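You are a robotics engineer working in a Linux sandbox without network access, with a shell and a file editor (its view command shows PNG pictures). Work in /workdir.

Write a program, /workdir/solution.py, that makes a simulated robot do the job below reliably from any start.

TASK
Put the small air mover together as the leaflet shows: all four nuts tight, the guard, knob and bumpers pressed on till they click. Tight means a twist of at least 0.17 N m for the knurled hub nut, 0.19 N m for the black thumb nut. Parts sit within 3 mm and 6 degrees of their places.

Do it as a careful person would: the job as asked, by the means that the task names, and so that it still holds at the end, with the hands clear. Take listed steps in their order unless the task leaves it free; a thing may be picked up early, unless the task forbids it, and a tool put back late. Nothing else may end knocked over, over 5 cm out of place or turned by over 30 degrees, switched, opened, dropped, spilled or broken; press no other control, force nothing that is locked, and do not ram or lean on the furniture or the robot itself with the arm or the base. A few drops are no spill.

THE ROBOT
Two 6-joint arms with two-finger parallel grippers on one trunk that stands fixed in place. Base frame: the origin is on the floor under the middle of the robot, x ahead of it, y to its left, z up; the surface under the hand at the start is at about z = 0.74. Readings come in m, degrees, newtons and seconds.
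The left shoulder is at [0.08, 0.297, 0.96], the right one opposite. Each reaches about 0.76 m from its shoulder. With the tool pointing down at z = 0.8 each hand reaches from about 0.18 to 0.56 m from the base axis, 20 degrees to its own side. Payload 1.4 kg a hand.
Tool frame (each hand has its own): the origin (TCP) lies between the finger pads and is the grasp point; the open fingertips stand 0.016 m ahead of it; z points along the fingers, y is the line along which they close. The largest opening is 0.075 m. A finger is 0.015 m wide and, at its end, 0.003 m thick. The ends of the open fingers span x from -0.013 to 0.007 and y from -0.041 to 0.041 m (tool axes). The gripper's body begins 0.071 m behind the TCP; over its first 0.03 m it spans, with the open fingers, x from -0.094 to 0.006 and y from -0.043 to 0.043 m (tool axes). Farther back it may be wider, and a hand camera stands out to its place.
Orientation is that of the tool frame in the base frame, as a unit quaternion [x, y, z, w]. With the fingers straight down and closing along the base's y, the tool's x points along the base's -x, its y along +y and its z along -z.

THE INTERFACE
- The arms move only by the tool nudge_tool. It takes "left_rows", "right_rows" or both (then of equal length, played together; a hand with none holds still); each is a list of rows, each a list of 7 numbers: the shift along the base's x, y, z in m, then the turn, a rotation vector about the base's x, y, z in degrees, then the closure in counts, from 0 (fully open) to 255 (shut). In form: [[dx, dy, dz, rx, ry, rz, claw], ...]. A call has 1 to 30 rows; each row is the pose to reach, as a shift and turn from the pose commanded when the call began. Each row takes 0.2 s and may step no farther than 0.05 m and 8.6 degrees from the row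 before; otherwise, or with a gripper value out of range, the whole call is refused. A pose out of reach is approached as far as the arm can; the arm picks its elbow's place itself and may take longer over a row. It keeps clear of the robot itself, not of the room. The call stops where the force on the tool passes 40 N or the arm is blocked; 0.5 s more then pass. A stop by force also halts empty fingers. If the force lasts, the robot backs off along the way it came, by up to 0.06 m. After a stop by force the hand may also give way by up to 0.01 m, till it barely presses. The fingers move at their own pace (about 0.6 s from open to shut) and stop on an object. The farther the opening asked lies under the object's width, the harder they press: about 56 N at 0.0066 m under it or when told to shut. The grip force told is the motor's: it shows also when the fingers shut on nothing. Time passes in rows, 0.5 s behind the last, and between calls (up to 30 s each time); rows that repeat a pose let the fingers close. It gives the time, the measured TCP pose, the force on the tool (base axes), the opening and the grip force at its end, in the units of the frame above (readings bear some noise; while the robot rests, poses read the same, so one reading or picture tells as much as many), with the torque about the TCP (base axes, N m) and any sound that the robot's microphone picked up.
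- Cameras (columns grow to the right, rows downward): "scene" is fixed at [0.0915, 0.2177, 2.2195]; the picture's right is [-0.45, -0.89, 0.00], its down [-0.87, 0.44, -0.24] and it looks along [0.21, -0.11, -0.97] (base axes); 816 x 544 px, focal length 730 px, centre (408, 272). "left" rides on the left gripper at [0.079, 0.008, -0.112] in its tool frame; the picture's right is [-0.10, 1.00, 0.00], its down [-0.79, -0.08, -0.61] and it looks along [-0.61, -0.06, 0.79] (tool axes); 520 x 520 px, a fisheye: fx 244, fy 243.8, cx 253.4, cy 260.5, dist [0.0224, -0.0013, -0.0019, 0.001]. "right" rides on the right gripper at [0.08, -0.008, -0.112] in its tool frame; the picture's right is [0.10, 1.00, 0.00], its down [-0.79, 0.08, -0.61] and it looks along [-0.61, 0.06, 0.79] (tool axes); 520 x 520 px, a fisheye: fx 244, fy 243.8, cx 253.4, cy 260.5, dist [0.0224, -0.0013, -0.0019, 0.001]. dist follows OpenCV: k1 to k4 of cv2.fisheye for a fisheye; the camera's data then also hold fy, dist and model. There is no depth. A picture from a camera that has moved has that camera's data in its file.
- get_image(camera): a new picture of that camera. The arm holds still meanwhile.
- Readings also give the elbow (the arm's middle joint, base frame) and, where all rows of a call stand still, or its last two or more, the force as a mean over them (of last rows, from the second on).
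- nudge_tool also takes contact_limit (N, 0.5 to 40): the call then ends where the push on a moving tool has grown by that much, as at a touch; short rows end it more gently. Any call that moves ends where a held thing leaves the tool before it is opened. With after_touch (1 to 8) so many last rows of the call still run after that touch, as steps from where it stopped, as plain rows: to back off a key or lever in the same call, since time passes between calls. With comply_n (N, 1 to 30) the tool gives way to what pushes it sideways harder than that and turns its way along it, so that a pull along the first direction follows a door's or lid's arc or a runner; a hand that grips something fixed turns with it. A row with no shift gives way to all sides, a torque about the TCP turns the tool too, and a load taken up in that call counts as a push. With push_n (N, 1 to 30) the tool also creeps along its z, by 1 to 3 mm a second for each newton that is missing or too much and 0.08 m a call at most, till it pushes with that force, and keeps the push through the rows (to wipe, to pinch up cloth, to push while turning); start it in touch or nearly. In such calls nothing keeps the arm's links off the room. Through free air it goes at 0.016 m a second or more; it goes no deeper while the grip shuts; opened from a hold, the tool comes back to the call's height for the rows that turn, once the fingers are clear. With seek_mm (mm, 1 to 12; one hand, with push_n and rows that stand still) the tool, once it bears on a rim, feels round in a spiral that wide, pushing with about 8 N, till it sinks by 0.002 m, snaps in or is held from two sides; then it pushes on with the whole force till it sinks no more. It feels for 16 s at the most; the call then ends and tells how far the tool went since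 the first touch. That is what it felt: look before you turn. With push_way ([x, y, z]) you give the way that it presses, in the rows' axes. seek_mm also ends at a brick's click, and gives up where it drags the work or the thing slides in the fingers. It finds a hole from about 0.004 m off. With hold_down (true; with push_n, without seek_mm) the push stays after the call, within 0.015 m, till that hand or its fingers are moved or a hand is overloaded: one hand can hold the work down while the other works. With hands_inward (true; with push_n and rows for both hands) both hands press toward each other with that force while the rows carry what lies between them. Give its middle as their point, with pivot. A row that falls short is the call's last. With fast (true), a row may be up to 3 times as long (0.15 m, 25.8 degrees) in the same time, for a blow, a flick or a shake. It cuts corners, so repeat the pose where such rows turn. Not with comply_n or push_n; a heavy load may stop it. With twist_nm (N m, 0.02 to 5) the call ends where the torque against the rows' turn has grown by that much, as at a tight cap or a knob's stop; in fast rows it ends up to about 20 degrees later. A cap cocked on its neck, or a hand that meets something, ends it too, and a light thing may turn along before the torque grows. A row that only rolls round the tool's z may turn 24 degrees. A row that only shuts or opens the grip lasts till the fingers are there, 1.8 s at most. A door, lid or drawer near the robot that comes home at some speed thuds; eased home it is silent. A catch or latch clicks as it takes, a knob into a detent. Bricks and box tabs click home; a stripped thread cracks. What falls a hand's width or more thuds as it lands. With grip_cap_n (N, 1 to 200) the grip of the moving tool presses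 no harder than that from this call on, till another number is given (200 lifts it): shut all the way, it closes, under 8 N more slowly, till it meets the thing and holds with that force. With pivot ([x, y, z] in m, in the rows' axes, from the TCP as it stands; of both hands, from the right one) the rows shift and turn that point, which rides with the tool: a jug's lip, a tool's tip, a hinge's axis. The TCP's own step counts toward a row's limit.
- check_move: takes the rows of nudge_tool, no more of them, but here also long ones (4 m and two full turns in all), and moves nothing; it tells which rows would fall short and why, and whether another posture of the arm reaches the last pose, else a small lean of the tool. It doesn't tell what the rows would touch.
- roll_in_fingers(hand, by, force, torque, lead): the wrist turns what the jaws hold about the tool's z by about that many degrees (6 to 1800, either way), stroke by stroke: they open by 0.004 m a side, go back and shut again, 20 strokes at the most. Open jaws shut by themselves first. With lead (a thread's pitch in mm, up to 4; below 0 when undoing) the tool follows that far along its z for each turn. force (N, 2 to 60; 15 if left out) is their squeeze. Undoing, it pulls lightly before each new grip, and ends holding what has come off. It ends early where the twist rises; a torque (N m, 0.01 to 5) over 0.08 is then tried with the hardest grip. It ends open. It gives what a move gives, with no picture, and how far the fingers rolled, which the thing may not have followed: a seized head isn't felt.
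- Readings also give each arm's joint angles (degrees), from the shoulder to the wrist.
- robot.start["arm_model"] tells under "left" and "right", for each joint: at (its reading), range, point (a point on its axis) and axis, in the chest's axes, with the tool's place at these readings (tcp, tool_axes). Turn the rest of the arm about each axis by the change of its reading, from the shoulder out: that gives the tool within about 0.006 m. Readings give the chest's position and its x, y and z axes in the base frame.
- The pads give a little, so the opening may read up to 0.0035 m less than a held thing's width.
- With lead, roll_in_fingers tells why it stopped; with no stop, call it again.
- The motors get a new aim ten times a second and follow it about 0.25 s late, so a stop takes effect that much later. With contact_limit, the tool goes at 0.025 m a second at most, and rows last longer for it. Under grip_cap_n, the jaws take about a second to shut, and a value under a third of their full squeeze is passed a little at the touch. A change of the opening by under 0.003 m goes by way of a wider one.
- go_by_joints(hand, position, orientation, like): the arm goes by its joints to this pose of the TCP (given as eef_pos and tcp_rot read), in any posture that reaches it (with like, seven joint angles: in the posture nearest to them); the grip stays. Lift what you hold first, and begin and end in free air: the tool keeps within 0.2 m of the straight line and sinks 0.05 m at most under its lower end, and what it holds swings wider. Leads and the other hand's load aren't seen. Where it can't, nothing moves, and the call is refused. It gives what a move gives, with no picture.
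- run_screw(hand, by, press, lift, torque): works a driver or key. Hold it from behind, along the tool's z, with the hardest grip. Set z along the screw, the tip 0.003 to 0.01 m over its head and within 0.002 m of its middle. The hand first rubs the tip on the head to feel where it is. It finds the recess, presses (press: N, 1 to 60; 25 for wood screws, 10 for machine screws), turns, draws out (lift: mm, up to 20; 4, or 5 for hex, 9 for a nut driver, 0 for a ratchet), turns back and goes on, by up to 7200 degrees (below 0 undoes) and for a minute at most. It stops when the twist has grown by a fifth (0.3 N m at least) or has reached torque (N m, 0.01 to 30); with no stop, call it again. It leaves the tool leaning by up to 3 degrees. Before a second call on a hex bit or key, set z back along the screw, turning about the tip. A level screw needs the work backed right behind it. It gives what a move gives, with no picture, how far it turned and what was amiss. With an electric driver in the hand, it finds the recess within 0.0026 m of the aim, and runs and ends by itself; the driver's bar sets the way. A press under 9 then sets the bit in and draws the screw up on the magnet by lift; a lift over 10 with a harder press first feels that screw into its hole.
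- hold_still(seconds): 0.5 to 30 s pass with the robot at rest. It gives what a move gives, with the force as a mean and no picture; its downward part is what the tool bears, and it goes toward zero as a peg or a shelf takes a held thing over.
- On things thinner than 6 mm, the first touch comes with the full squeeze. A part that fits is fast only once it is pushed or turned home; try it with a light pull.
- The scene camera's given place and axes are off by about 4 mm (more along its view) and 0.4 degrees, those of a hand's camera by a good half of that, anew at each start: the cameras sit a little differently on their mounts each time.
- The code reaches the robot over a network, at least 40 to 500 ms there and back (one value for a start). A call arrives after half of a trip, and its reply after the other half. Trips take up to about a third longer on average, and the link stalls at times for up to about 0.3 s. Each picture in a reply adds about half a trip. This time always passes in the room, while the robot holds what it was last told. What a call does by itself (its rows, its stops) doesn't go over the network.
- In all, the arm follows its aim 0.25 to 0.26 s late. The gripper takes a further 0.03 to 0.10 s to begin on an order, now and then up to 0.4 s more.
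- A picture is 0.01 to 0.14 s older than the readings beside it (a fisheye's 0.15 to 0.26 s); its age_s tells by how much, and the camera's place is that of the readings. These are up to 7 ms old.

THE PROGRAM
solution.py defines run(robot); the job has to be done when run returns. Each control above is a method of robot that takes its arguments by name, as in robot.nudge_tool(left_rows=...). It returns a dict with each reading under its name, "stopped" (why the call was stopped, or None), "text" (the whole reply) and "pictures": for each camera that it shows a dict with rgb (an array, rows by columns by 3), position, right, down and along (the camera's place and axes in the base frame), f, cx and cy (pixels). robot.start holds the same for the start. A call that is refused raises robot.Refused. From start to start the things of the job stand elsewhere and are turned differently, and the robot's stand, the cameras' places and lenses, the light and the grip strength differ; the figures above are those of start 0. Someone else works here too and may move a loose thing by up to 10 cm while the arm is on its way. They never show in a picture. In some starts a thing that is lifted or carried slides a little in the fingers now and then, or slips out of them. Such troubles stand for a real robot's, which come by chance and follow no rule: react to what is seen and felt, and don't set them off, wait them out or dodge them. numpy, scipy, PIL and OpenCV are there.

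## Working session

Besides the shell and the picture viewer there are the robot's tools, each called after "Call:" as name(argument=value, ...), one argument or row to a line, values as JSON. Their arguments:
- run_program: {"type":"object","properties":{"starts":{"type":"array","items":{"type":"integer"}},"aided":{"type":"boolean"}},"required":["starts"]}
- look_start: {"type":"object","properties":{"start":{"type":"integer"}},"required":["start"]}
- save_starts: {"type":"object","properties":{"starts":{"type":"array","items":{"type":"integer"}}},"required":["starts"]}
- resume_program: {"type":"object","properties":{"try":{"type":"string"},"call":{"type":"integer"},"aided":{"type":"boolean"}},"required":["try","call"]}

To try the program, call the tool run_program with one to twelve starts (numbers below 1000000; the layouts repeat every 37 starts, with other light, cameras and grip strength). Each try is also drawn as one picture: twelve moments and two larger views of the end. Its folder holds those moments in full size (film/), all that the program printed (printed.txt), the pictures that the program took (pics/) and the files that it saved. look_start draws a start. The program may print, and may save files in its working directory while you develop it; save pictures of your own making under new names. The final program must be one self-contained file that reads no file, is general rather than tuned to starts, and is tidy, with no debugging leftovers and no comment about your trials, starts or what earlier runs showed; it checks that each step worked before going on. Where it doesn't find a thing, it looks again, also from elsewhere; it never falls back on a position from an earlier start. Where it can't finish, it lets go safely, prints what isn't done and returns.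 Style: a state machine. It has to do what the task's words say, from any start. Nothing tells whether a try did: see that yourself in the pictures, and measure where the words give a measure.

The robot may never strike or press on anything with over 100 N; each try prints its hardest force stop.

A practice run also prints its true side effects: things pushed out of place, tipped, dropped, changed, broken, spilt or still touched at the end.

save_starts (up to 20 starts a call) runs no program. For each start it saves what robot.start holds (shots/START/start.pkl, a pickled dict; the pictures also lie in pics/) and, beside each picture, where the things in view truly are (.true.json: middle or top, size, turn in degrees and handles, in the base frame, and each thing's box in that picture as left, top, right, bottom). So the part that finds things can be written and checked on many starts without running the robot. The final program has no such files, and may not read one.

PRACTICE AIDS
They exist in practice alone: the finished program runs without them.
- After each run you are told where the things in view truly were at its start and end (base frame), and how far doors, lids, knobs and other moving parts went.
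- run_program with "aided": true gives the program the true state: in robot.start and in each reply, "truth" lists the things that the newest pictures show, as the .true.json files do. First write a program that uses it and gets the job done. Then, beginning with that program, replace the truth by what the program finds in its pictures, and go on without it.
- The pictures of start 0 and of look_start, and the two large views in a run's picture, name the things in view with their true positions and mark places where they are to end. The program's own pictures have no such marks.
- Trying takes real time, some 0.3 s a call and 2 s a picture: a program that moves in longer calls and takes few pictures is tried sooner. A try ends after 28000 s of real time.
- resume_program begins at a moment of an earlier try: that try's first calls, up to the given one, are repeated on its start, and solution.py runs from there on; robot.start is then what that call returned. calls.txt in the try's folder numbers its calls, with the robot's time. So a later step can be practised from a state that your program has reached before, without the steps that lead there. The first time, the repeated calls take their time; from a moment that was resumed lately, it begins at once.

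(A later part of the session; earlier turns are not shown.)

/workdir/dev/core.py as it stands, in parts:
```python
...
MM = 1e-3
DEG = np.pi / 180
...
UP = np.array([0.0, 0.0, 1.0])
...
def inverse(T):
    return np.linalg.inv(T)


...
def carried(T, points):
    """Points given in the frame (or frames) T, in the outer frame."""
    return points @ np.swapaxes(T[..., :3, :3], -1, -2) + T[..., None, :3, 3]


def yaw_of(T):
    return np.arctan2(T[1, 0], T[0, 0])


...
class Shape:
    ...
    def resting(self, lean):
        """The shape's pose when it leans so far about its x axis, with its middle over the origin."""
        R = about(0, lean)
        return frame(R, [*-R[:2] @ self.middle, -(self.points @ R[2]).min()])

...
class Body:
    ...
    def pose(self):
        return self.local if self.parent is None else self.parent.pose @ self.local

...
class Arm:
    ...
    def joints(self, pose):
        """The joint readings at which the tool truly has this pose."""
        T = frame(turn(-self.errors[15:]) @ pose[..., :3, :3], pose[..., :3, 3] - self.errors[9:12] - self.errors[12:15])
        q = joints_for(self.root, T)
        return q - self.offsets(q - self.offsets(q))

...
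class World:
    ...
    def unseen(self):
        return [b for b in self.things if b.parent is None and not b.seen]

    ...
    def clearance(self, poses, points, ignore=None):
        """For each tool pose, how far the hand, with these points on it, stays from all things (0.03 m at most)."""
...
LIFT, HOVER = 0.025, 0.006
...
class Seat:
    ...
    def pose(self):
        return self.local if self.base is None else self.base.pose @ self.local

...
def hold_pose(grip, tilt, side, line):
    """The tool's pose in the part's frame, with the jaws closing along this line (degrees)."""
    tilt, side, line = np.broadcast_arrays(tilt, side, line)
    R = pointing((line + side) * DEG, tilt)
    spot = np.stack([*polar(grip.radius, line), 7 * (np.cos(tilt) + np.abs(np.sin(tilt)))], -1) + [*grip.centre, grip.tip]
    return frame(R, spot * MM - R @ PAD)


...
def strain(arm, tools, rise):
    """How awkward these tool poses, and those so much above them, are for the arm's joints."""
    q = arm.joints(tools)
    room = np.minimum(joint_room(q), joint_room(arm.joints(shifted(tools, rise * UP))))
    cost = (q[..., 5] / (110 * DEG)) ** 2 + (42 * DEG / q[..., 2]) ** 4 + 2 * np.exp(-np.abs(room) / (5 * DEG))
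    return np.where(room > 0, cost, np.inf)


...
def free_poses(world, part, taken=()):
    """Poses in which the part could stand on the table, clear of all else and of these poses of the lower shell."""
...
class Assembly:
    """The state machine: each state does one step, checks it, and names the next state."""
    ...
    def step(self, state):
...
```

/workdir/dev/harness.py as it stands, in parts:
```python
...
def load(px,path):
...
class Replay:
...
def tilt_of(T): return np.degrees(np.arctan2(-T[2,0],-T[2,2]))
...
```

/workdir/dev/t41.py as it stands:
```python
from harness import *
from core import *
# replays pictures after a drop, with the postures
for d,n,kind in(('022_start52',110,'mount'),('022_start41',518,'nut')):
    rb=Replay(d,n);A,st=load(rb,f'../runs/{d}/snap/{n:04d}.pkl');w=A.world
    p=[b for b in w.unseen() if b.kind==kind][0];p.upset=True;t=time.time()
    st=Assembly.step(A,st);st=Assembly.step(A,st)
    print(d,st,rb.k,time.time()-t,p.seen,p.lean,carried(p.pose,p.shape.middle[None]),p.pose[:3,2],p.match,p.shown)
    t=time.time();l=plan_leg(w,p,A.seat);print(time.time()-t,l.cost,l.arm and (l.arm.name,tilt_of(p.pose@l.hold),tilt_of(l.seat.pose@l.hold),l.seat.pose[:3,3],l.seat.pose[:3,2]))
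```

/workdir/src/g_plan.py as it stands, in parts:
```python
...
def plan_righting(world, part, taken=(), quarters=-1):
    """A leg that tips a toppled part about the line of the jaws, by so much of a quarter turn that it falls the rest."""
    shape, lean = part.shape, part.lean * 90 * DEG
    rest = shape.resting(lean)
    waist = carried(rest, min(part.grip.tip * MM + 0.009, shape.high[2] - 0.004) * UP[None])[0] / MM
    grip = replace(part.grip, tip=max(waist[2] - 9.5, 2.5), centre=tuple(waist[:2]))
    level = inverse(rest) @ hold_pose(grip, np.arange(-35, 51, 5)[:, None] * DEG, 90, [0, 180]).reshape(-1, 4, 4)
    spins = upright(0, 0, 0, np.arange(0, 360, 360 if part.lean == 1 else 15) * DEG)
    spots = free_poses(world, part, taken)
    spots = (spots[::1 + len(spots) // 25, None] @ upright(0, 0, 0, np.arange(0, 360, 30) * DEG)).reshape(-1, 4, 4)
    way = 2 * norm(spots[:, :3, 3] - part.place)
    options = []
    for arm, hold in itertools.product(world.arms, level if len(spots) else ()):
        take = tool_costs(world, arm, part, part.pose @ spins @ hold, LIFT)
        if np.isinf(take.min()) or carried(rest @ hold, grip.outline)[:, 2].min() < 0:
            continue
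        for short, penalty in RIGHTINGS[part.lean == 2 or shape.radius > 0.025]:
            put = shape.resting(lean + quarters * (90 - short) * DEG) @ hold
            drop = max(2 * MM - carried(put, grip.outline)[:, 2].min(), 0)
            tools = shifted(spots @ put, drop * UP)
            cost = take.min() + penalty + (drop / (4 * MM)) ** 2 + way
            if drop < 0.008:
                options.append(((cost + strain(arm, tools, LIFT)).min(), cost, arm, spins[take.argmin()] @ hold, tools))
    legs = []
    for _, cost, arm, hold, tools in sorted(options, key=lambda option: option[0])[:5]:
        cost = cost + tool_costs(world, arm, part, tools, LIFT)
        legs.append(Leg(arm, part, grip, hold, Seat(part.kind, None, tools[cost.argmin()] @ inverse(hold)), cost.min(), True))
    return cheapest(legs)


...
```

```bash
cd /workdir; cat src/d_arm.py; cat dev/harness.py; cat dev/full_dev.py
```

```text
# ---------------------------------------------------------------- the arms

class Trouble(Exception):
    """A step did not work out; the message says how."""


class Arm:
    """One arm: its readings, the correction from them to the true pose, and its moves.

    Error states: six joint offsets, three sags, a shift of the whole arm, and a drift that changes as it moves.
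    """

    DRIFT = spread(0.9, 0.22)
    LAG = np.array([0.0, 0.25, 0.08, 0.48, 0.42, 0.5]) * DEG
    OPENING = 0.075

    def __init__(self, robot, belief, name):
        self.robot, self.belief, self.name = robot, belief, name
        self.side = 1 if name == 'left' else -1
        self.root = ROOTS[name]
        self.parent, self.slot, self.held, self.reply = None, None, None, robot.start
        self.errors = np.zeros(18)
        self.read = self.aim = self.told_pose()
        self.lead = np.zeros(6)
        self.pose, self.claw, self.clicks, self.grey = self.read, 0, 0, np.full(3, 150.0)
        mixing = np.eye(18)
        mixing[9:12, :6] = -self.jacobian()[:3]
        sizes = np.r_[np.array([0.6, 0.9, 0.9, 3, 2, 1.5, 0.7, 0.7, 0.7]) * DEG, [6 * MM] * 3]
        belief.add(self, mixing @ np.diag(np.r_[sizes ** 2, np.diag(self.DRIFT)]) @ mixing.T)
        self.mount = inverse(self.read) @ Picture(robot.start['pictures'][name]).told
        self.camera = belief.add(Body('camera', None, self, self.mount), spread(2.2, 0.3))
        self.fingers = belief.add(Body('fingers', None, self, np.eye(4)), spread(0.1, 0.05))

    def told(self, key):
        return np.array(self.reply[f'{self.name}_{key}'])

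    def told_pose(self):
        return frame(Rotation.from_quat(self.told('tcp_rot')).as_matrix(), self.told('eef_pos'))

    @property
    def gap(self):
        return float(self.told('finger_gap'))

    @property
    def aimed_gap(self):
        return self.OPENING * (1 - self.claw / 255)

    @property
    def gripping(self):
        """Whether something keeps the jaws from shutting as far as they were told to."""
        return self.gap > self.aimed_gap + 0.002

    @staticmethod
    def sag(q):
        """How the three sags enter the joints."""
        M = np.zeros(q.shape + (3,))
        total = np.cumsum(q[..., 1:4], -1)
        M[..., 1, 0], M[..., 2, 1], M[..., 3, 2] = np.moveaxis(np.sin(total), -1, 0)
        return M

    def offsets(self, q):
        return self.errors[:6] + self.sag(q) @ self.errors[6:9]

    def true_at(self, q):
        T = tool_at(self.root, q + self.offsets(q))
        return frame(turn(self.errors[15:]) @ T[..., :3, :3], T[..., :3, 3] + self.errors[9:12] + self.errors[12:15])

    def joints(self, pose):
        """The joint readings at which the tool truly has this pose."""
        T = frame(turn(-self.errors[15:]) @ pose[..., :3, :3], pose[..., :3, 3] - self.errors[9:12] - self.errors[12:15])
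        q = joints_for(self.root, T)
        return q - self.offsets(q - self.offsets(q))

    def reading_for(self, pose):
        return tool_at(self.root, self.joints(pose))

    def jacobian(self):
        q = joints_for(self.root, self.read)
        q = q + self.offsets(q)
        return difference(tool_at(self.root, q + 1e-5 * np.eye(6)), tool_at(self.root, q)).T / 1e-5

    def sensitivity(self):
        J = self.jacobian()
        return np.hstack([J, J @ self.sag(joints_for(self.root, self.read)), np.eye(6, 3), np.eye(6)])

    def correct(self, step):
        self.errors = self.errors + step
        self.pose = self.true_at(joints_for(self.root, self.read))

    def update(self, read):
        """Takes a new reading; the farther the arm went, the less is known of its drift."""
        step = difference(read, self.read)
        kept = np.exp(-(norm(step[:3]) + 0.15 * norm(step[3:])) / 0.12)
        drift = slice(self.slot.start + 12, self.slot.stop)
        self.belief.P[drift] *= kept
        self.belief.P[:, drift] *= kept
        self.belief.P[drift, drift] += (1 - kept ** 2) * self.DRIFT
        self.read = read
        self.correct(np.r_[np.zeros(12), (kept - 1) * self.errors[12:]])

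    def call(self, control, **arguments):
        self.reply = getattr(self.robot, control)(**arguments)
        self.update(self.told_pose())
        self.clicks += 'snap' in self.reply['text'] or 'click' in self.reply['text']
        return self.reply

    def picture(self):
        picture = Picture(self.robot.get_image(camera=self.name)['pictures'][self.name])
        self.update(picture.told @ inverse(self.mount))
        self.fingers.shape = gripper_shape(self.gap)
        picture.pose = self.camera.pose
        return picture

    def play(self, aims, rest=0, **options):
        """Runs through these readings, one a row. Returns why it was stopped, if it was.

        Each joint is commanded ahead by as much as its friction holds it back.
        """
        aims = list(aims) + [aims[-1]] * rest
        for first in range(0, len(aims), 30):
            part = aims[first:first + 30]
            q, leads = joints_for(self.root, np.array([self.aim] + part)), [self.lead]
            for step in np.diff(q, axis=0):
                leads.append(np.clip(leads[-1] + 4 * step, -self.LAG, self.LAG))
            commands = tool_at(self.root, q + leads)
            rows = np.c_[difference(commands[1:], commands[0]) / np.repeat([1, DEG], 3), np.full(len(part), self.claw)]
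            stopped = self.call('nudge_tool', **{f'{self.name}_rows': rows.tolist()}, **options)['stopped']
            if stopped:
                self.aim, self.lead = self.read, np.zeros(6)
                return stopped
            self.aim, self.lead = part[-1], leads[-1]
        return None

    def rebase(self, share=1.0):
        """In free air: takes the reading for what the command stands for, so that the next move makes up the rest."""
        self.aim = nudged(self.aim, share * difference(self.read, self.aim))

    def ease(self):
        """In touch: takes the push off the hand."""
        self.play(self.paced([self.read], 0.01))

    def paced(self, aims, speed):
        """Rows along these readings, at most so many metres a row, eased at both ends."""
        aims = [self.aim] + list(aims)
        steps = np.array([difference(b, a) for a, b in zip(aims, aims[1:])])
        rows = np.maximum(norm(steps[:, :3]) / speed, norm(steps[:, 3:]) / min(6.5 * DEG, 4 * speed)) + 1e-6
        ends = np.r_[0, np.cumsum(rows)]
        count = int(np.ceil(ends[-1]))
        pace = np.ones(1) if ends[-1] < 0.5 else np.r_[0.5, np.ones(count - 1), 0.5]
        marks = np.interp(np.cumsum(pace) / pace.sum() * ends[-1], ends, np.arange(len(aims)))
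        index = np.minimum(marks.astype(int), len(steps) - 1)
        return [nudged(aims[k], steps[k] * (mark - k)) for k, mark in zip(index, marks)]

    def move(self, *poses, speed=0.03, rest=0, **options):
        """Goes through these true poses in straight lines."""
        return self.play(self.paced([self.reading_for(p) for p in poses], speed), rest, **options)

    def shift(self, offset, speed=0.02, rest=0, **options):
        return self.play(self.paced([shifted(self.aim, offset)], speed), rest, **options)

    def steer(self, *poses, speed=0.008):
        """A move from free air that is to end exactly."""
        self.rebase()
        return self.move(*poses, speed=speed, rest=1)

    def open_to(self, gap):
        self.claw = int(np.clip(round(255 * (1 - gap / self.OPENING)), 0, 255))

    def grip(self, gap, **options):
        self.open_to(gap)
        self.play([self.aim], **options)

    def post(self, swing, reach, height, tilt, heading):
        """A pose over the table; a hand that holds something keeps its tilt."""
        x, y = self.root[:2] + polar(reach, swing * self.side)
        tilt = np.arccos(min(-self.pose[2, 2], 1)) if self.held else tilt * DEG
        return frame(pointing((swing + heading) * self.side * DEG, tilt), [x, y, height])

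    def outline(self):
        """Points on the hand and on what it holds, in the tool's frame."""
        if self.held is None:
            return np.r_[gripper_points(self.gap), gripper_points(self.aimed_gap)]
        own = self.held.shape.points
        return np.r_[gripper_points(self.gap), carried(self.held.local, own[::1 + len(own) // 300])]


import sys,os,time,pickle,json,traceback
import numpy as np,cv2
import core as C
from models import KEY
np.set_printoptions(precision=2,suppress=True,linewidth=200)
C.Shape.shiny=False
OFFS={'lower':(22.5,-24.3),'upper':(22.2,-9.3),'motor':(0,10.3)}
REN={'cap':'capacitor','hubnut':'hub nut'}
def truth_pose(t):
    k=KEY[t['name']];k=REN.get(k,k);R=C.about(2,np.radians(t['yaw']))
    p=np.array(t['centre'])-R@np.r_[OFFS.get(k,(0,0)),0]*1e-3;p[2]=t['foot_top_z'][0]
    return k,C.frame(R,p)
class Proxy:
    def __init__(s,robot,n=0):
        s.robot=robot;s.start=robot.start;s.Refused=robot.Refused;s.n=n;s.log=[];s.truth=robot.start.get('truth');s.t0=time.time();s.last=robot.start
        s.f=open('log.pkl','wb');pickle.dump(dict(n=n,name='start',r=robot.start),s.f)
    def __getattr__(s,name):
        if name.startswith('__'): raise AttributeError(name)
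        def f(**k):
            r=getattr(s.robot,name)(**k);s.n+=1
            pickle.dump(dict(n=s.n,name=name,args=k,r=r),s.f);s.f.flush()
            if r.get('truth'): s.truth=r['truth']
            if 'clock' in r and 'left_eef_pos' in r:
                s.last=r
                h=k.get('hand') or ('left' if 'left_rows' in k else 'right')
                rows=k.get(h+'_rows');o={a:(np.round(b,3).tolist() if isinstance(b,(list,float)) else b) for a,b in k.items() if not a.endswith('rows')}
                d=f"{len(rows)}r {np.array(rows[-1][:3])*1e3} {np.linalg.norm(rows[-1][3:6]):.0f}d c{rows[-1][6]}" if rows else name
                extra=[l for l in r['text'].split('\n') if l and not l.startswith(('left','right','clock','chest','truth','{','[','  ')) and 'truth' not in l and 'stops so far' not in l]
                print(f"  #{s.n} t{r['clock']:.0f} {h[0]} {d} {o or ''} -> {np.array(r[h+'_eef_pos'])*1e3} F{np.array(r[h+'_wrist_force'])} Mz{r[h+'_wrist_torque'][2]} g{r[h+'_finger_gap']*1e3:.1f}/{r[h+'_grip_force']:.0f} {'STOP '+str(r['stopped']) if r['stopped'] else ''} {' | '.join(extra)[:400]}",flush=True)
            return r
        return f
def overlay(p,bodies,k=2):
    im=cv2.resize(np.clip(p.rgb,0,255).astype(np.uint8)[:,:,::-1],None,fx=k,fy=k,interpolation=cv2.INTER_CUBIC)
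    for b in bodies:
        pts,px,nr,st=p.edges(b,bodies)
        if not len(pts): continue
        y,w=C.matched(*p.peaks(px,nr,st,3,*[True][:b.shape.shiny]),np.zeros(len(px)),.8)
        for q,ww in zip(px,w): cv2.circle(im,tuple(np.round(((q+.5)*k-.5)*8).astype(int)),7,(0,255,0) if ww>.5 else (255,0,255),-1,cv2.LINE_AA,3)
    return im
def hook(px,overlays=True):
    os.makedirs('ov',exist_ok=True);look=C.World.look
    def f(self,arm,*a,**k):
        p=look(self,arm,*a,**k)
        print(f"  #{px.n} look {arm.name[0]}",' '.join(f"{b.kind[:3]}{'*' if b is arm.held else ''}{b.match:.2f}/{b.shown}" for b in [arm.fingers]+self.things if b.shown>=6 and (b.match<.6 or b.kind in('lower','fingers') or b.parent is not None or C.norm(b.place-arm.pose[:3,3])<.1)),flush=True)
        if overlays: cv2.imwrite(f'ov/{px.n:03d}.jpg',overlay(p,[arm.fingers]+self.things))
        return p
    C.World.look=f
class _P(pickle.Pickler):
    def persistent_id(s,o):
        if isinstance(o,Proxy): return 'robot'
        if isinstance(o,C.Shape):
            if o is C.CASING: return 'casing'
            for k,v in C.SHAPES.items():
                if v is o: return k
class _U(pickle.Unpickler):
    def persistent_load(s,i): return s.px if i=='robot' else C.CASING if i=='casing' else C.SHAPES[i]
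def snap(px,obj,label=''):
    os.makedirs('snap',exist_ok=True)
    with open(f'snap/{px.n:04d}.pkl','wb') as f: _P(f).dump(obj)
def load(px,path):
    u=_U(open(path,'rb'));u.px=px;o=u.load()
    if isinstance(o,tuple) and hasattr(o[0],'world'):
        A=o[0]
        for b in A.world.belief.nodes:
            if isinstance(b,C.Body) and not hasattr(b,'grip'): b.grip=C.GRIPS.get(b.kind)
            if isinstance(b,C.Body) and not hasattr(b,'upset'): b.upset=False
        for a in A.world.arms: a.fingers.shape=C.gripper_shape(a.gap)
        if A.leg and not hasattr(A.leg,'grip'): A.leg.grip=A.leg.part.grip
        if not isinstance(A.blocked_at,list): A.blocked_at=[] if A.blocked_at is None else [A.blocked_at]
    return o
def show_truth(px,kinds=None):
    th=[(t,*truth_pose(t)) for t in px.truth or [] if t['name'] in KEY]
    low=[T for t,k,T in th if k=='lower']
    if not low: return
    L=low[0];out=[f"lower {L[:3,3]*1e3} yaw {np.degrees(C.yaw_of(L)):.0f}"]
    for t,k,T in th:
        X=C.inverse(L)@T
        if k!='lower' and C.norm(X[:2,3])<.15 and (kinds is None or k in kinds): out.append(f"{k} {X[:3,3]*1e3} yaw{np.degrees(C.yaw_of(X)):.0f} tilt{t['tilt']}")
    print('  TRUTH',' ; '.join(out),flush=True)
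def wrap(main,n=0,overlays=True):
    def run(robot):
        keep=sys.stdout;sys.stdout=open('out.txt','w');px=Proxy(robot,n);hook(px,overlays)
        try: main(px)
        except Exception: traceback.print_exc(file=sys.stdout)
        print(f'END calls {px.n} real {time.time()-px.t0:.0f} cpu {time.process_time():.0f}');sys.stdout.flush();sys.stdout=keep
        print(''.join(open('out.txt').readlines()[-3:])[-600:])
    return run
def readlog(p):
    f=open(p,'rb');L=[]
    while True:
        try: L.append(pickle.load(f))
        except (EOFError,pickle.UnpicklingError): return L
class Replay:
    class Refused(Exception): pass
    def __init__(s,folder,n=None):
        s.L=readlog(f'/workdir/runs/{folder}/log.pkl');s.k=0 if n is None else [e['n'] for e in s.L].index(n);s.start=s.L[s.k]['r']
    def __getattr__(s,name):
        if name.startswith('__'): raise AttributeError(name)
        def f(**k):
            s.k+=1;e=s.L[s.k]
            assert e['name']==name,(e['n'],e['name'],name)
            return e['r']
        return f

def tilt_of(T): return np.degrees(np.arctan2(-T[2,0],-T[2,2]))
def start_no():
    import re
    m=re.search(r'start(\d+)',os.getcwd());return int(m.group(1)) if m else -1
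def true_of(px,body):
    c=[truth_pose(t)+(t,) for t in px.truth or [] if t['name'] in KEY];c=[(C.norm(T[:3,3]-body.place),T,t) for k,T,t in c if k==body.kind]
    return min(c,key=lambda c:c[0])[1:] if c else (None,None)
class Dev(C.Assembly):
    limit=1e9;skip=False
    def has_entered(s):
        s.zz=s.arm.read[2,3];return super().has_entered()
    def step(s,state):
        px=s.robot;S=C.State
        if state in(S.CHOOSE,S.ALIGN,S.SCREW): snap(px,(s,state))
        if px.last['clock']>s.limit and state==S.CHOOSE: print('@ LIMIT');return S.FINISH
        before=s.troubles[s.seat];seat=s.seat;n0=px.n;t0=px.last['clock'];c0=time.process_time()
        new=super().step(state)
        l=s.leg;txt=''
        if state==S.SURVEY: txt=f"unseen {[b.kind for b in s.world.unseen()]} bounds {s.world.bounds.ravel()}"
        elif new==S.REACH: txt=f"{l.part.kind} {l.arm.name[0]}{np.degrees(np.arccos(-l.hold[2,2])):.0f}{' RIGHTING lean %d tilts %.0f %.0f -> lean %.0f'%(l.part.lean,tilt_of(l.part.pose@l.hold),tilt_of(l.seat.pose@l.hold),np.degrees(np.arccos(np.clip(l.seat.pose[2,2],-1,1)))) if l.righting else ''} cost {l.cost:.1f} from {l.part.place[:2]} to {'seat' if l.seat.base else l.seat.pose[:2,3]} dyaw {np.degrees(C.wrapped(C.yaw_of(l.seat.pose)-C.yaw_of(l.part.pose))):.0f}"
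        elif state==S.GRASP: txt=f"gap {s.arm.gap*1e3:.1f}"
        elif state==S.DRAG: d=C.difference(l.part.pose,l.seat.pose);txt=f"off {d[:2]*1e3} {np.degrees(d[5]):.0f} seen {l.part.seen} m{l.part.match:.2f}"
        elif state in(S.ALIGN,S.FEEL,S.INSERT,S.RELEASE): txt=f"miss {l.seat.miss(l.part)*1e3} skew {np.degrees(l.seat.skew(l.part))} m{l.part.match:.2f}/{l.part.shown}"
        elif state==S.SCREW: txt=f"turned {seat.turned:.0f} z {seat.miss(seat.part)[2]*1e3:.1f} m{seat.part.match:.2f}"
        if state==S.RIGHT or state==S.REACH and l.part.upset: T,t=true_of(px,l.part);txt+=f" seen {l.part.seen} lean {l.part.lean} m{l.part.match:.2f}/{l.part.shown} TRUE {t and (t['centre'],t['tilt'])}"
        if state==S.INSERT and seat.fastening=='screw' and l.seat.base: txt+=f' deeper {(max(s.blocked_at)-s.zz)*1e3:.1f}'
        if state in(S.RELEASE,S.SCREW):
            p=seat.part if state==S.SCREW else l.part;T,t=true_of(px,p);L,_=true_of(px,s.shell)
            if T is not None and L is not None: X=C.inverse(L)@T;txt+=f" TRUE {X[:3,3]*1e3} yaw {np.degrees(C.yaw_of(X)):.0f} tilt {t['tilt']}"
        bad=s.troubles[seat]>before
        print(f"@ {n0}-{px.n} t{t0:.0f}+{px.last['clock']-t0:.0f} cpu{time.process_time()-c0:.0f} {s.seat.kind} {state.name}{' BAD' if bad else ''} {txt}",flush=True)
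        if s.skip and new==S.FINISH and state!=S.FINISH and not all(x.done for x in s.seats) and seat.kind not in('mount','motor','impeller','upper'):
            print('@ SKIP',seat.kind)
            if s.arm.held:
                s.troubles[seat]=0
                try: s.recover()
                except C.Trouble: pass
                s.finish()
                if s.arm.held: return None
            else: s.let_go(s.arm.gap+.013,.04)
            seat.done=True;return S.CHOOSE
        return new
import sys;sys.path.insert(0,'/workdir/dev')
from harness import *
def main(px):
    A=Dev(px);A.skip=True;A.limit=2300;A.run()
run=wrap(main,0,True)
```

```bash
cd /workdir; cat src/c_vision.py
```

```text
# ---------------------------------------------------------------- pictures

class Picture:
    """A fisheye picture, with its colours taken relative to the table top."""

    def __init__(self, data):
        self.focal = np.array([data['f'], data['fy']])
        self.centre = np.array([data['cx'], data['cy']])
        self.bend = np.r_[np.array(data['dist'])[::-1], 1]
        u, _, v = np.linalg.svd(np.array([data['right'], data['down'], data['along']]).T)
        self.told = frame(u @ v, data['position'])
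        self.rgb = data['rgb'].astype(np.float32)
        height, width = self.rgb.shape[:2]
        self.valid = cv2.circle(np.zeros((height, width), np.uint8), (width // 2, height // 2), 275, 1, -1)
        self.valid[:3] = self.valid[-3:] = self.valid[:, :3] = self.valid[:, -3:] = 0
        self.pose, self.colour, self.mask = None, None, None

    def project(self, points):
        local = (points - self.pose[:3, 3]) @ self.pose[:3, :3]
        r = norm(local[..., :2]) + 1e-12
        angle = np.arctan2(r, local[..., 2])
        return self.centre + self.focal * local[..., :2] * (angle * np.polyval(self.bend, angle ** 2) / r)[..., None]

    def rays(self, pixels):
        flat = (pixels - self.centre) / self.focal
        angle = r = norm(flat) + 1e-12
        for _ in range(4):
            angle = r / np.polyval(self.bend, angle ** 2)
        return np.c_[flat * (np.sin(angle) / r)[:, None], np.cos(angle)] @ self.pose[:3, :3].T

    def sample(self, image, pixels):
        grid = pixels.astype(np.float32).reshape(len(pixels), -1, 2)
        values = cv2.remap(image, grid, None, cv2.INTER_LINEAR)
        return values.reshape(pixels.shape[:-1] + image.shape[2:])

    def cast(self, bodies, rays):
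        """For each ray the depth, the index of the body met (-1: the table) and its colour."""
        eye = self.pose[:3, 3]
        depth = np.minimum((TABLE - eye[2]) / np.minimum(rays[:, 2], -1e-3), FAR - 1)
        who, colour = np.full(len(rays), -1), np.ones((len(rays), 3))
        for k, body in enumerate(bodies):
            T = body.pose
            origin, local = (eye - T[:3, 3]) @ T[:3, :3], rays @ T[:3, :3]
            to_middle = body.shape.middle - origin
            near = np.flatnonzero(to_middle @ to_middle - np.maximum(local @ to_middle, 0) ** 2 < body.shape.radius ** 2)
            if len(near):
                t, paint = body.shape.cast(origin[None], local[near], body.light)
                first = t < depth[near]
                depth[near[first]], who[near[first]], colour[near[first]] = t[first], k, paint[first]
        return depth, who, colour

    def uncovered(self, bodies):
        """A quarter-size mask of the pixels that none of these bodies covers."""
        key = [id(b) for b in bodies]
        if self.mask is None or self.mask[0] != key:
            mask = self.valid[::4, ::4].copy()
            mask[rows, columns] = self.cast(bodies, self.rays(np.c_[columns, rows] * 4))[1] < 0
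            self.mask = key, cv2.erode(mask, np.ones((3, 3)))
        return self.mask[1]

    def balance(self, bodies, fallback):
        """Finds the table's colour among the pixels that should show bare table, and returns it."""
        pixels = np.argwhere(self.valid[::8, ::8])[:, ::-1] * 8
        rays = self.rays(pixels)
        depth, who, _ = self.cast(bodies, rays)
        x, y, _ = (self.pose[:3, 3] + rays * depth[:, None]).T
        seen = self.rgb[pixels[:, 1], pixels[:, 0]][(who < 0) & (x > 0.36) & (x < 0.68) & (np.abs(y) < 0.55)]
        grey = fallback
        if len(seen) > 60:
            logs = np.log(seen + 4)
            marks = np.c_[(logs - logs.mean(1, keepdims=True)) / 0.03, logs.mean(1) / 0.25]
            alike = norm(marks[::4, None] - marks) < 1
            grey = np.median(seen[alike[alike.sum(1).argmax()]], 0)
        self.colour = (self.rgb / grey).astype(np.float32)
        return grey

    def edges(self, body, bodies):
        """The body's edge points that should show, their pixels and normals, and the colour step across them."""
        T, eye = body.pose, self.pose[:3, 3]
        points, tangents = body.shape.edges((eye - T[:3, 3]) @ T[:3, :3])
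        points, tangents = carried(T, points), tangents @ T[:3, :3].T
        pixels = self.project(points)
        keep = self.sample(self.valid, pixels) > 0
        points, tangents, pixels = points[keep], tangents[keep], pixels[keep]
        along = (self.project(points + 1e-4 * tangents) - pixels) / 1e-4
        normals = along[:, ::-1] * [-1, 1] / (norm(along)[:, None] + 1e-12)
        probes = np.vstack([pixels + k * normals for k in (0.15, -0.15, 1, -1)])
        depth, _, colour = self.cast(bodies, self.rays(probes))
        depth, colour, distance = depth.reshape(4, -1), colour.reshape(4, -1, 3), norm(points - eye)
        step = colour[2] - colour[3]
        keep = ((depth[:2].min(0) > distance - 4 * MM) & (depth[:2].max(0) > distance - 0.8 * MM)
                & (np.abs(step).max(1) > 0.15) & (np.abs(step - colour[0] + colour[1]).max(1) < 0.05)
                & (norm(along) * distance / self.focal[0] > 0.25))
        return points[keep], pixels[keep], normals[keep], step[keep]

    def peaks(self, pixels, normals, step, reach, shiny=False):
        """Where along each normal the picture has a colour step like the expected one, and how clearly."""
        offsets = np.arange(-reach - 1, reach + 1.01, 0.5)
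        wanted = step - 0.8 * step.mean(1, keepdims=True)
        line = pixels[:, None] + offsets[:, None] * normals[:, None]
        beside = normals[:, None, ::-1] * [0.8, -0.8]
        colours = sum(self.sample(self.colour, line + k * beside) for k in (-1, 0, 1)) / 3
        slope = np.einsum('nsc,nc->ns', colours[:, 2:] - colours[:, :-2], wanted) / (step * wanted).sum(1)[:, None]
        either_way = shiny & (np.ptp(step, axis=1) < 0.2)
        slope = np.where(either_way[:, None], np.abs(slope), slope) * self.sample(self.valid, line[:, 1:-1])
        left, middle, right = slope[:, :-2], slope[:, 1:-1], slope[:, 2:]
        top = (middle >= left) & (middle > right) & (middle > 0.05)
        where = offsets[2:-2] + top * 0.25 * (left - right) / np.where(top, left - 2 * middle + right, -1)
        return where, top * np.minimum(middle / 0.2, 1)

    def slopes(self, points, pixels, normals, origin):
        """How far the pixels move along their normals for a shift and a turn (about the origin) of the points."""
        g = np.stack([((self.project(points + 1e-5 * e) - pixels) * normals).sum(1) / 1e-5 for e in np.eye(3)], 1)
        return np.c_[g, np.cross(points - origin, g)]


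def matched(where, strength, expected, blur):
    """The peak that each edge point most likely belongs to, and the trust in that."""
    weight = strength * np.exp(-0.5 * ((where - expected[:, None]) / blur) ** 2)
    total = weight.sum(1)
    return (weight * where).sum(1) / (total + 1e-9), total / (total + 0.15)


# ---------------------------------------------------------------- what is believed about the world

def spread(shift, turns):
    """A covariance from the deviations of a shift (mm) and a turn (degrees)."""
    return np.diag(np.r_[np.broadcast_to(shift, 3) * MM, np.broadcast_to(turns, 3) * DEG] ** 2)


class Body:
    """A part, a camera or the fingers: placed relative to a parent (or the room), with six error states."""

    def __init__(self, kind, shape, parent, local):
        self.kind, self.shape, self.parent, self.local, self.grip = kind, shape, parent, local, GRIPS.get(kind)
        self.slot, self.seen, self.upset = None, False, False
        self.match, self.shown = 0.0, 0

    @property
    def pose(self):
        return self.local if self.parent is None else self.parent.pose @ self.local

    @property
    def place(self):
        return self.pose[:3, 3]

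    @property
    def held(self):
        return isinstance(self.parent, Arm)

    @property
    def lean(self):
        """How the thing stands, in quarter turns from upright."""
        return round(np.arccos(np.clip(self.pose[2, 2], -1, 1)) / (90 * DEG))

    @property
    def light(self):
        return 'lying' if self.lean == 1 else 'shaded' if self.held and self.shape.radius < 0.025 else 'plain'

    @property
    def root(self):
        """The thing on the table, or in a hand, that this one sits on."""
        return self.parent.root if isinstance(self.parent, Body) else self

    def distance(self, points):
        """How far these points of the room lie from the body, up to 0.03 m."""
        T, room = self.pose, np.full(points.shape[:-1], 0.03)
        near = (np.abs(points - carried(T, self.shape.middle[None])[0]) < self.shape.radius + 0.03).all(-1)
        if near.any():
            room[near] = self.shape.distance((points[near] - T[:3, 3]) @ T[:3, :3])
        return room

    def model_error(self, eye):
        """What a fit cannot tell, as the model is not exact: above all, how far away a small thing is."""
        depth = np.r_[self.place - eye, 0, 0, 0] * 0.25 * MM / self.shape.radius
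        return spread(0.25, 0.2) + np.outer(depth, depth)

    def sensitivity(self):
        return np.eye(6) if self.parent is None else both(self.parent.pose[:3, :3])

    def correct(self, step):
        self.local = nudged(self.local, step)


class Belief:
    """A Kalman filter over the error states of the arms and all bodies, updated by fitting edges."""

    WIDE = ((16, (8, 6, 4, 3)), (8, (3, 2, 1.5)), (4, (1.5, 1, 0.8)), (3, (0.8, 0.8)))
    NARROW = ((7, (3, 2, 1.5)), (3, (1.2, 0.8, 0.8)))

    def __init__(self):
        self.nodes, self.P = [], np.zeros((0, 0))

    def add(self, node, covariance):
        n, k = len(self.P), len(covariance)
        node.slot = slice(n, n + k)
        self.P = np.pad(self.P, (0, k))
        self.P[node.slot, node.slot] = covariance
        self.nodes.append(node)
        return node

    def reset(self, body, parent, pose, covariance):
        body.parent, body.local = parent, pose if parent is None else inverse(parent.pose) @ pose
        self.P[body.slot] = self.P[:, body.slot] = 0
        self.P[body.slot, body.slot] = covariance

    def saved(self):
        return self.P.copy(), [dict(vars(node)) for node in self.nodes]

    def restore(self, saved):
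        self.P = saved[0].copy()
        for node, values in zip(self.nodes, saved[1]):
            vars(node).update(values)

    def loosen(self, body, covariance):
        self.P[body.slot, body.slot] += covariance

    def motion(self, node, point):
        """How the node shifts at that point, and turns, with each error state."""
        H = np.zeros((6, len(self.P)))
        while node is not None:
            H[:, node.slot] += lever(point - node.pose[:3, 3]) @ node.sensitivity()
            node = node.parent
        return H

    def correct(self, step):
        for node in self.nodes:
            if step[node.slot].any():
                node.correct(step[node.slot])

    def observe(self, row, value, error):
        """Takes in a measurement of this combination of the error states."""
        gain = self.P @ row / (row @ self.P @ row + error ** 2)
        self.P -= np.outer(gain, row @ self.P)
        self.correct(gain * value)

    def fit(self, picture, camera, subjects, bodies, schedule, hopeless=0.0, start=None):
        """Moves all estimates so that the subjects' edges meet the picture's; all bodies may hide them."""
        done, P = np.zeros(len(self.P)) if start is None else start, self.P
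        self.correct(done)
        for reach, blurs in schedule:
            picture.pose = camera.pose
            terms = []
            for body in subjects:
                points, pixels, normals, step = picture.edges(body, bodies)
                body.shown = len(points) if len(points) >= 6 else 0
                if body.shown:
                    terms.append((body, picture.slopes(points, pixels, normals, body.place),
                                  *picture.peaks(pixels, normals, step, reach, body.shape.shiny)))
            if not terms:
                break
            eye = self.motion(camera, camera.place)
            H = np.vstack([self.motion(b, b.place) - lever(b.place - camera.place) @ eye for b, *_ in terms])
            S = H @ self.P @ H.T + linalg.block_diag(*[b.model_error(camera.place) for b, *_ in terms])
            here = H @ done
            move, information, pull = np.zeros(len(H)), np.zeros_like(S), np.zeros(len(H))
            for blur in np.repeat(blurs, 3):
                for k, (body, J, where, strength) in enumerate(terms):
                    own = slice(6 * k, 6 * k + 6)
                    found, trust = matched(where, strength, J @ move[own], blur)
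                    weighted = J.T * trust / (2 * blur * blur)
                    information[own, own], pull[own], body.match = weighted @ J, weighted @ found, trust.mean()
                gain = inverse(np.eye(len(S)) + information @ S)
                force = gain @ (pull + information @ here)
                move = S @ force - here
            total = self.P @ H.T @ force
            self.correct(total - done)
            done, P = total, self.P - self.P @ H.T @ gain @ information @ H @ self.P
            if joint_match(subjects)[0] < hopeless:
                break
        picture.pose = camera.pose
        self.P = (P + P.T) / 2


def joint_match(bodies):
    """The share of these bodies' edge points that the last fit found, and their number."""
    shown = sum(b.shown for b in bodies)
    return sum(b.match * b.shown for b in bodies) / max(shown, 1), shown
```

```bash
cd /workdir; export OMP_NUM_THREADS=1 OPENBLAS_NUM_THREADS=1; sed -i 's/RIGHTINGS\[part.lean == 2 or shape.radius > 0.025\]/RIGHTINGS[bool(part.lean == 2 or shape.radius > 0.025)]/' src/g_plan.py; cd dev; python build.py; timeout 500 python t41.py 2>&1 | tail -12 | cut -c1-400
```

```text
022_start52 State.CHOOSE 112 3.1994409561157227 True 1 [[0.42 0.54 0.75]] [0.82 0.57 0.  ] 0.7588527532012626 54
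0.5136473178863525 6.624161094805842 ('left', np.float64(-9.99630172020299), np.float64(52.0), array([0.39, 0.53, 0.74]), array([0.41, 0.23, 0.88]))
022_start41 State.CHOOSE 522 4.968522548675537 True 1 [[0.57 0.05 0.75]] [0.87 0.5  0.  ] 0.7970197011940894 31
0.09645366668701172 inf None
```

```bash
cd /workdir/dev; export OMP_NUM_THREADS=1 OPENBLAS_NUM_THREADS=1; cat > t42.py <<'E'
from harness import *
from core import *
d,n,kind=('022_start41',518,'nut')
rb=Replay(d,n);A,st=load(rb,f'../runs/{d}/snap/{n:04d}.pkl');w=A.world
p=[b for b in w.unseen() if b.kind==kind][0];p.upset=True
st=Assembly.step(A,st);st=Assembly.step(A,st)
for b in w.things:
    if b.parent is None: print(b.kind,b.seen,b.place,np.degrees(yaw_of(b.pose)))
part=p
shape, lean = part.shape, part.lean * 90 * DEG
rest = shape.resting(lean)
waist = carried(rest, min(part.grip.tip * MM + 0.009, shape.high[2] - 0.004) * UP[None])[0] / MM
grip = replace(part.grip, tip=max(waist[2] - 9.5, 2.5), centre=tuple(waist[:2]))
level = inverse(rest) @ hold_pose(grip, np.arange(-35, 51, 5)[:, None] * DEG, 90, [0, 180]).reshape(-1, 4, 4)
print(len(free_poses(w,part)))
for arm,hold in itertools.product(w.arms,level):
    T=part.pose@hold
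    print(arm.name,round(tilt_of(T)),strain(arm,T[None],LIFT),w.clearance(T[None],grip.outline,part)*1e3,carried(rest @ hold, grip.outline)[:, 2].min()*1e3,np.degrees(arm.joints(T)))
E
timeout 500 python t42.py 2>&1 | tail -90 | cut -c1-200
```

```text
lower True [ 0.41 -0.    0.74] -75.35118623477632
guard True [ 0.46 -0.56  0.74] -0.34684027325362393
stand True [ 0.53 -0.43  0.74] 89.76961661687308
nut True [0.56 0.05 0.75] 119.78839003322105
bumper True [0.3  0.08 0.74] 0.04916706050793369
bumper True [0.42 0.48 0.74] -0.026360238045531295
bumper True [0.26 0.45 0.74] -0.005035956377408616
236
left -35 [inf] [-3.] 2.6630672820208043 [ -40.07   70.52   57.51   39.41   34.56 -116.49]
left -35 [inf] [10.66] 2.6630672820208043 [-17.33  91.93  13.19 101.19 -22.57  39.01]
left -30 [inf] [-3.] 2.942633010241322 [ -38.94   70.84   53.93   44.4    29.77 -116.57]
left -30 [inf] [10.94] 2.942633010241322 [-18.02  90.8   13.19  98.06 -19.49  41.29]
left -25 [inf] [-3.] 2.942633010241322 [ -37.74   71.77   49.42   49.69   24.99 -116.89]
left -25 [inf] [10.94] 2.942633010241322 [-18.79  89.77  13.18  95.07 -16.24  43.37]
left -20 [inf] [-3.] 2.942633010241322 [ -36.47   73.53   43.57   55.52   20.27 -117.44]
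left -20 [inf] [10.94] 2.942633010241322 [-19.64  88.83  13.18  92.2  -12.85  45.27]
left -15 [inf] [-3.] 2.942633010241322 [ -35.16   76.6    35.41   62.45   15.59 -118.18]
left -15 [inf] [10.94] 2.942633010241322 [-20.56  87.99  13.18  89.43  -9.31  46.98]
left -10 [inf] [-3.] 2.942633010241322 [ -33.8    84.17   18.41   73.85   11.   -119.12]
left -10 [inf] [10.94] 2.942633010241322 [-21.55  87.27  13.18  86.75  -5.64  48.54]
left -5 [inf] [-2.86] 2.9426330102413254 [ -32.43   86.2    13.17   79.21    6.49 -120.23]
left -5 [inf] [10.94] 2.9426330102413254 [-22.62  86.67  13.18  84.13  -1.83  49.93]
left 0 [inf] [-0.75] 2.942633010241322 [ -31.05   85.85   13.17   81.89    2.08 -121.53]
left 0 [inf] [10.94] 2.942633010241322 [-23.75  86.2   13.17  81.55   2.11  51.17]
left 5 [inf] [-0.75] 2.9426330102413254 [ -29.68   85.55   13.17   84.74   -2.2  -123.  ]
left 5 [inf] [10.94] 2.9426330102413254 [-24.95  85.75  13.17  79.12   6.17  52.27]
left 10 [inf] [-0.75] 2.942633010241322 [ -28.33   85.43   13.17   87.63   -6.35 -124.65]
left 10 [inf] [4.35] 2.942633010241322 [-26.19  85.44  13.17  76.69  10.35  53.22]
left 15 [inf] [3.53] 2.942633010241322 [ -27.01   85.49   13.17   90.59  -10.36 -126.5 ]
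left 15 [inf] [-1.87] 2.942633010241322 [-27.49  85.29  13.17  74.24  14.63  54.01]
left 20 [inf] [10.94] 2.942633010241322 [ -25.73   85.72   13.17   93.65  -14.2  -128.56]
left 20 [inf] [-0.75] 2.942633010241322 [-28.82  85.3   13.17  71.74  19.01  54.65]
left 25 [inf] [10.94] 2.942633010241322 [ -24.5    86.11   13.17   96.83  -17.87 -130.82]
left 25 [inf] [-0.75] 2.942633010241322 [-30.18  85.48  13.17  69.15  23.48  55.12]
left 30 [inf] [10.94] 2.942633010241322 [ -23.33   86.65   13.18  100.15  -21.35 -133.32]
left 30 [inf] [-0.75] 2.942633010241322 [-31.55  80.04  25.08  60.36  28.03  55.4 ]
left 35 [inf] [10.94] 2.9426330102413254 [ -22.22   87.35   13.18  103.64  -24.62 -136.05]
left 35 [2.69] [-0.75] 2.9426330102413254 [-32.93  73.77  39.11  50.32  32.64  55.46]
left 40 [inf] [10.94] 2.942633010241322 [ -21.18   88.19   13.18  107.32  -27.67 -139.04]
left 40 [1.04] [-0.75] 2.942633010241322 [-34.3   70.44  47.54  42.91  37.29  55.26]
left 45 [inf] [10.94] 2.9426330102413183 [ -20.21   89.17   13.18  111.2   -30.48 -142.3 ]
left 45 [0.66] [-1.22] 2.9426330102413183 [-35.64  68.29  53.97  36.21  41.98  54.75]
left 50 [inf] [10.94] 2.942633010241322 [ -19.32   90.27   13.18  115.29  -33.04 -145.84]
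left 50 [0.51] [-3.] 2.942633010241322 [-36.94  66.91  59.26  29.7   46.67  53.85]
right -35 [inf] [-3.] 2.6630672820208043 [ 36.77  56.23  90.62  -6.22  -4.02 174.5 ]
right -35 [inf] [10.66] 2.6630672820208043 [ 34.33  92.17  13.04 105.56   2.14  -3.49]
right -30 [inf] [-3.] 2.942633010241322 [ 36.62  56.85  84.84   3.91  -3.46 174.33]
right -30 [inf] [10.94] 2.942633010241322 [ 34.39  91.08  13.04 101.61   1.87  -3.74]
right -25 [inf] [-3.] 2.942633010241322 [ 36.47  58.4   77.89  14.27  -2.9  174.21]
right -25 [inf] [10.94] 2.942633010241322 [34.46 90.05 13.03 97.58  1.57 -3.97]
right -20 [inf] [-3.] 2.942633010241322 [ 36.31  60.97  69.56  24.99  -2.34 174.15]
right -20 [inf] [10.94] 2.942633010241322 [34.54 89.11 13.03 93.48  1.25 -4.19]
right -15 [inf] [-3.] 2.942633010241322 [ 36.15  64.83  59.29  36.37  -1.78 174.14]
right -15 [inf] [10.94] 2.942633010241322 [34.63 88.26 13.03 89.28  0.91 -4.38]
right -10 [inf] [-3.] 2.942633010241322 [ 35.99  70.7   45.52  49.23  -1.25 174.19]
right -10 [inf] [10.94] 2.942633010241322 [34.72 87.51 13.02 84.98  0.55 -4.56]
right -5 [inf] [-2.86] 2.9426330102413254 [ 35.83  85.99  13.02  71.37  -0.73 174.28]
right -5 [inf] [10.94] 2.9426330102413254 [34.82 86.88 13.02 80.57  0.16 -4.71]
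right 0 [inf] [-0.75] 2.942633010241322 [ 35.68  85.72  13.02  76.68  -0.24 174.41]
right 0 [inf] [10.94] 2.942633010241322 [34.93 86.37 13.02 76.03 -0.24 -4.84]
right 5 [inf] [-0.75] 2.9426330102413254 [ 35.53  85.55  13.02  81.89   0.23 174.58]
right 5 [inf] [10.94] 2.9426330102413254 [35.04 85.9  13.02 71.46 -0.66 -4.94]
right 10 [inf] [-0.75] 2.942633010241322 [ 35.39  85.59  13.02  86.9    0.66 174.78]
right 10 [inf] [4.35] 2.942633010241322 [35.17 85.59 13.02 66.73 -1.11 -5.  ]
right 15 [inf] [3.53] 2.942633010241322 [ 35.25  85.81  13.02  91.72   1.07 175.01]
right 15 [inf] [-1.87] 2.942633010241322 [35.3  85.45 13.02 61.83 -1.57 -5.04]
right 20 [inf] [10.94] 2.942633010241322 [ 35.12  86.19  13.02  96.38   1.45 175.27]
right 20 [inf] [-0.75] 2.942633010241322 [35.44 85.51 13.02 56.74 -2.04 -5.03]
right 25 [inf] [10.94] 2.942633010241322 [ 35.    86.72  13.02 100.9    1.8  175.54]
right 25 [inf] [-0.75] 2.942633010241322 [35.58 85.8  13.02 51.42 -2.52 -4.99]
right 30 [inf] [10.94] 2.942633010241322 [ 34.89  87.38  13.02 105.29   2.11 175.83]
right 30 [1.04] [-0.75] 2.942633010241322 [35.73 70.57 45.41 29.31 -3.02 -4.9 ]
right 35 [inf] [10.94] 2.9426330102413254 [ 34.78  88.15  13.03 109.57   2.4  176.14]
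right 35 [0.27] [-0.75] 2.9426330102413254 [35.89 64.69 59.25 16.39 -3.52 -4.77]
right 40 [inf] [10.94] 2.942633010241322 [ 34.68  89.03  13.03 113.74   2.66 176.46]
right 40 [0.14] [-0.75] 2.942633010241322 [36.05 60.85 69.56  4.97 -4.01 -4.59]
right 45 [inf] [10.94] 2.9426330102413183 [ 34.59  90.    13.03 117.82   2.88 176.79]
right 45 [0.09] [-1.22] 2.9426330102413183 [36.21 58.29 77.92 -5.8  -4.5  -4.36]
right 50 [inf] [10.94] 2.942633010241322 [ 34.51  91.05  13.04 121.82   3.08 177.13]
right 50 [0.06] [-3.] 2.942633010241322 [ 36.37  56.78  84.87 -16.21  -4.98  -4.07]
```

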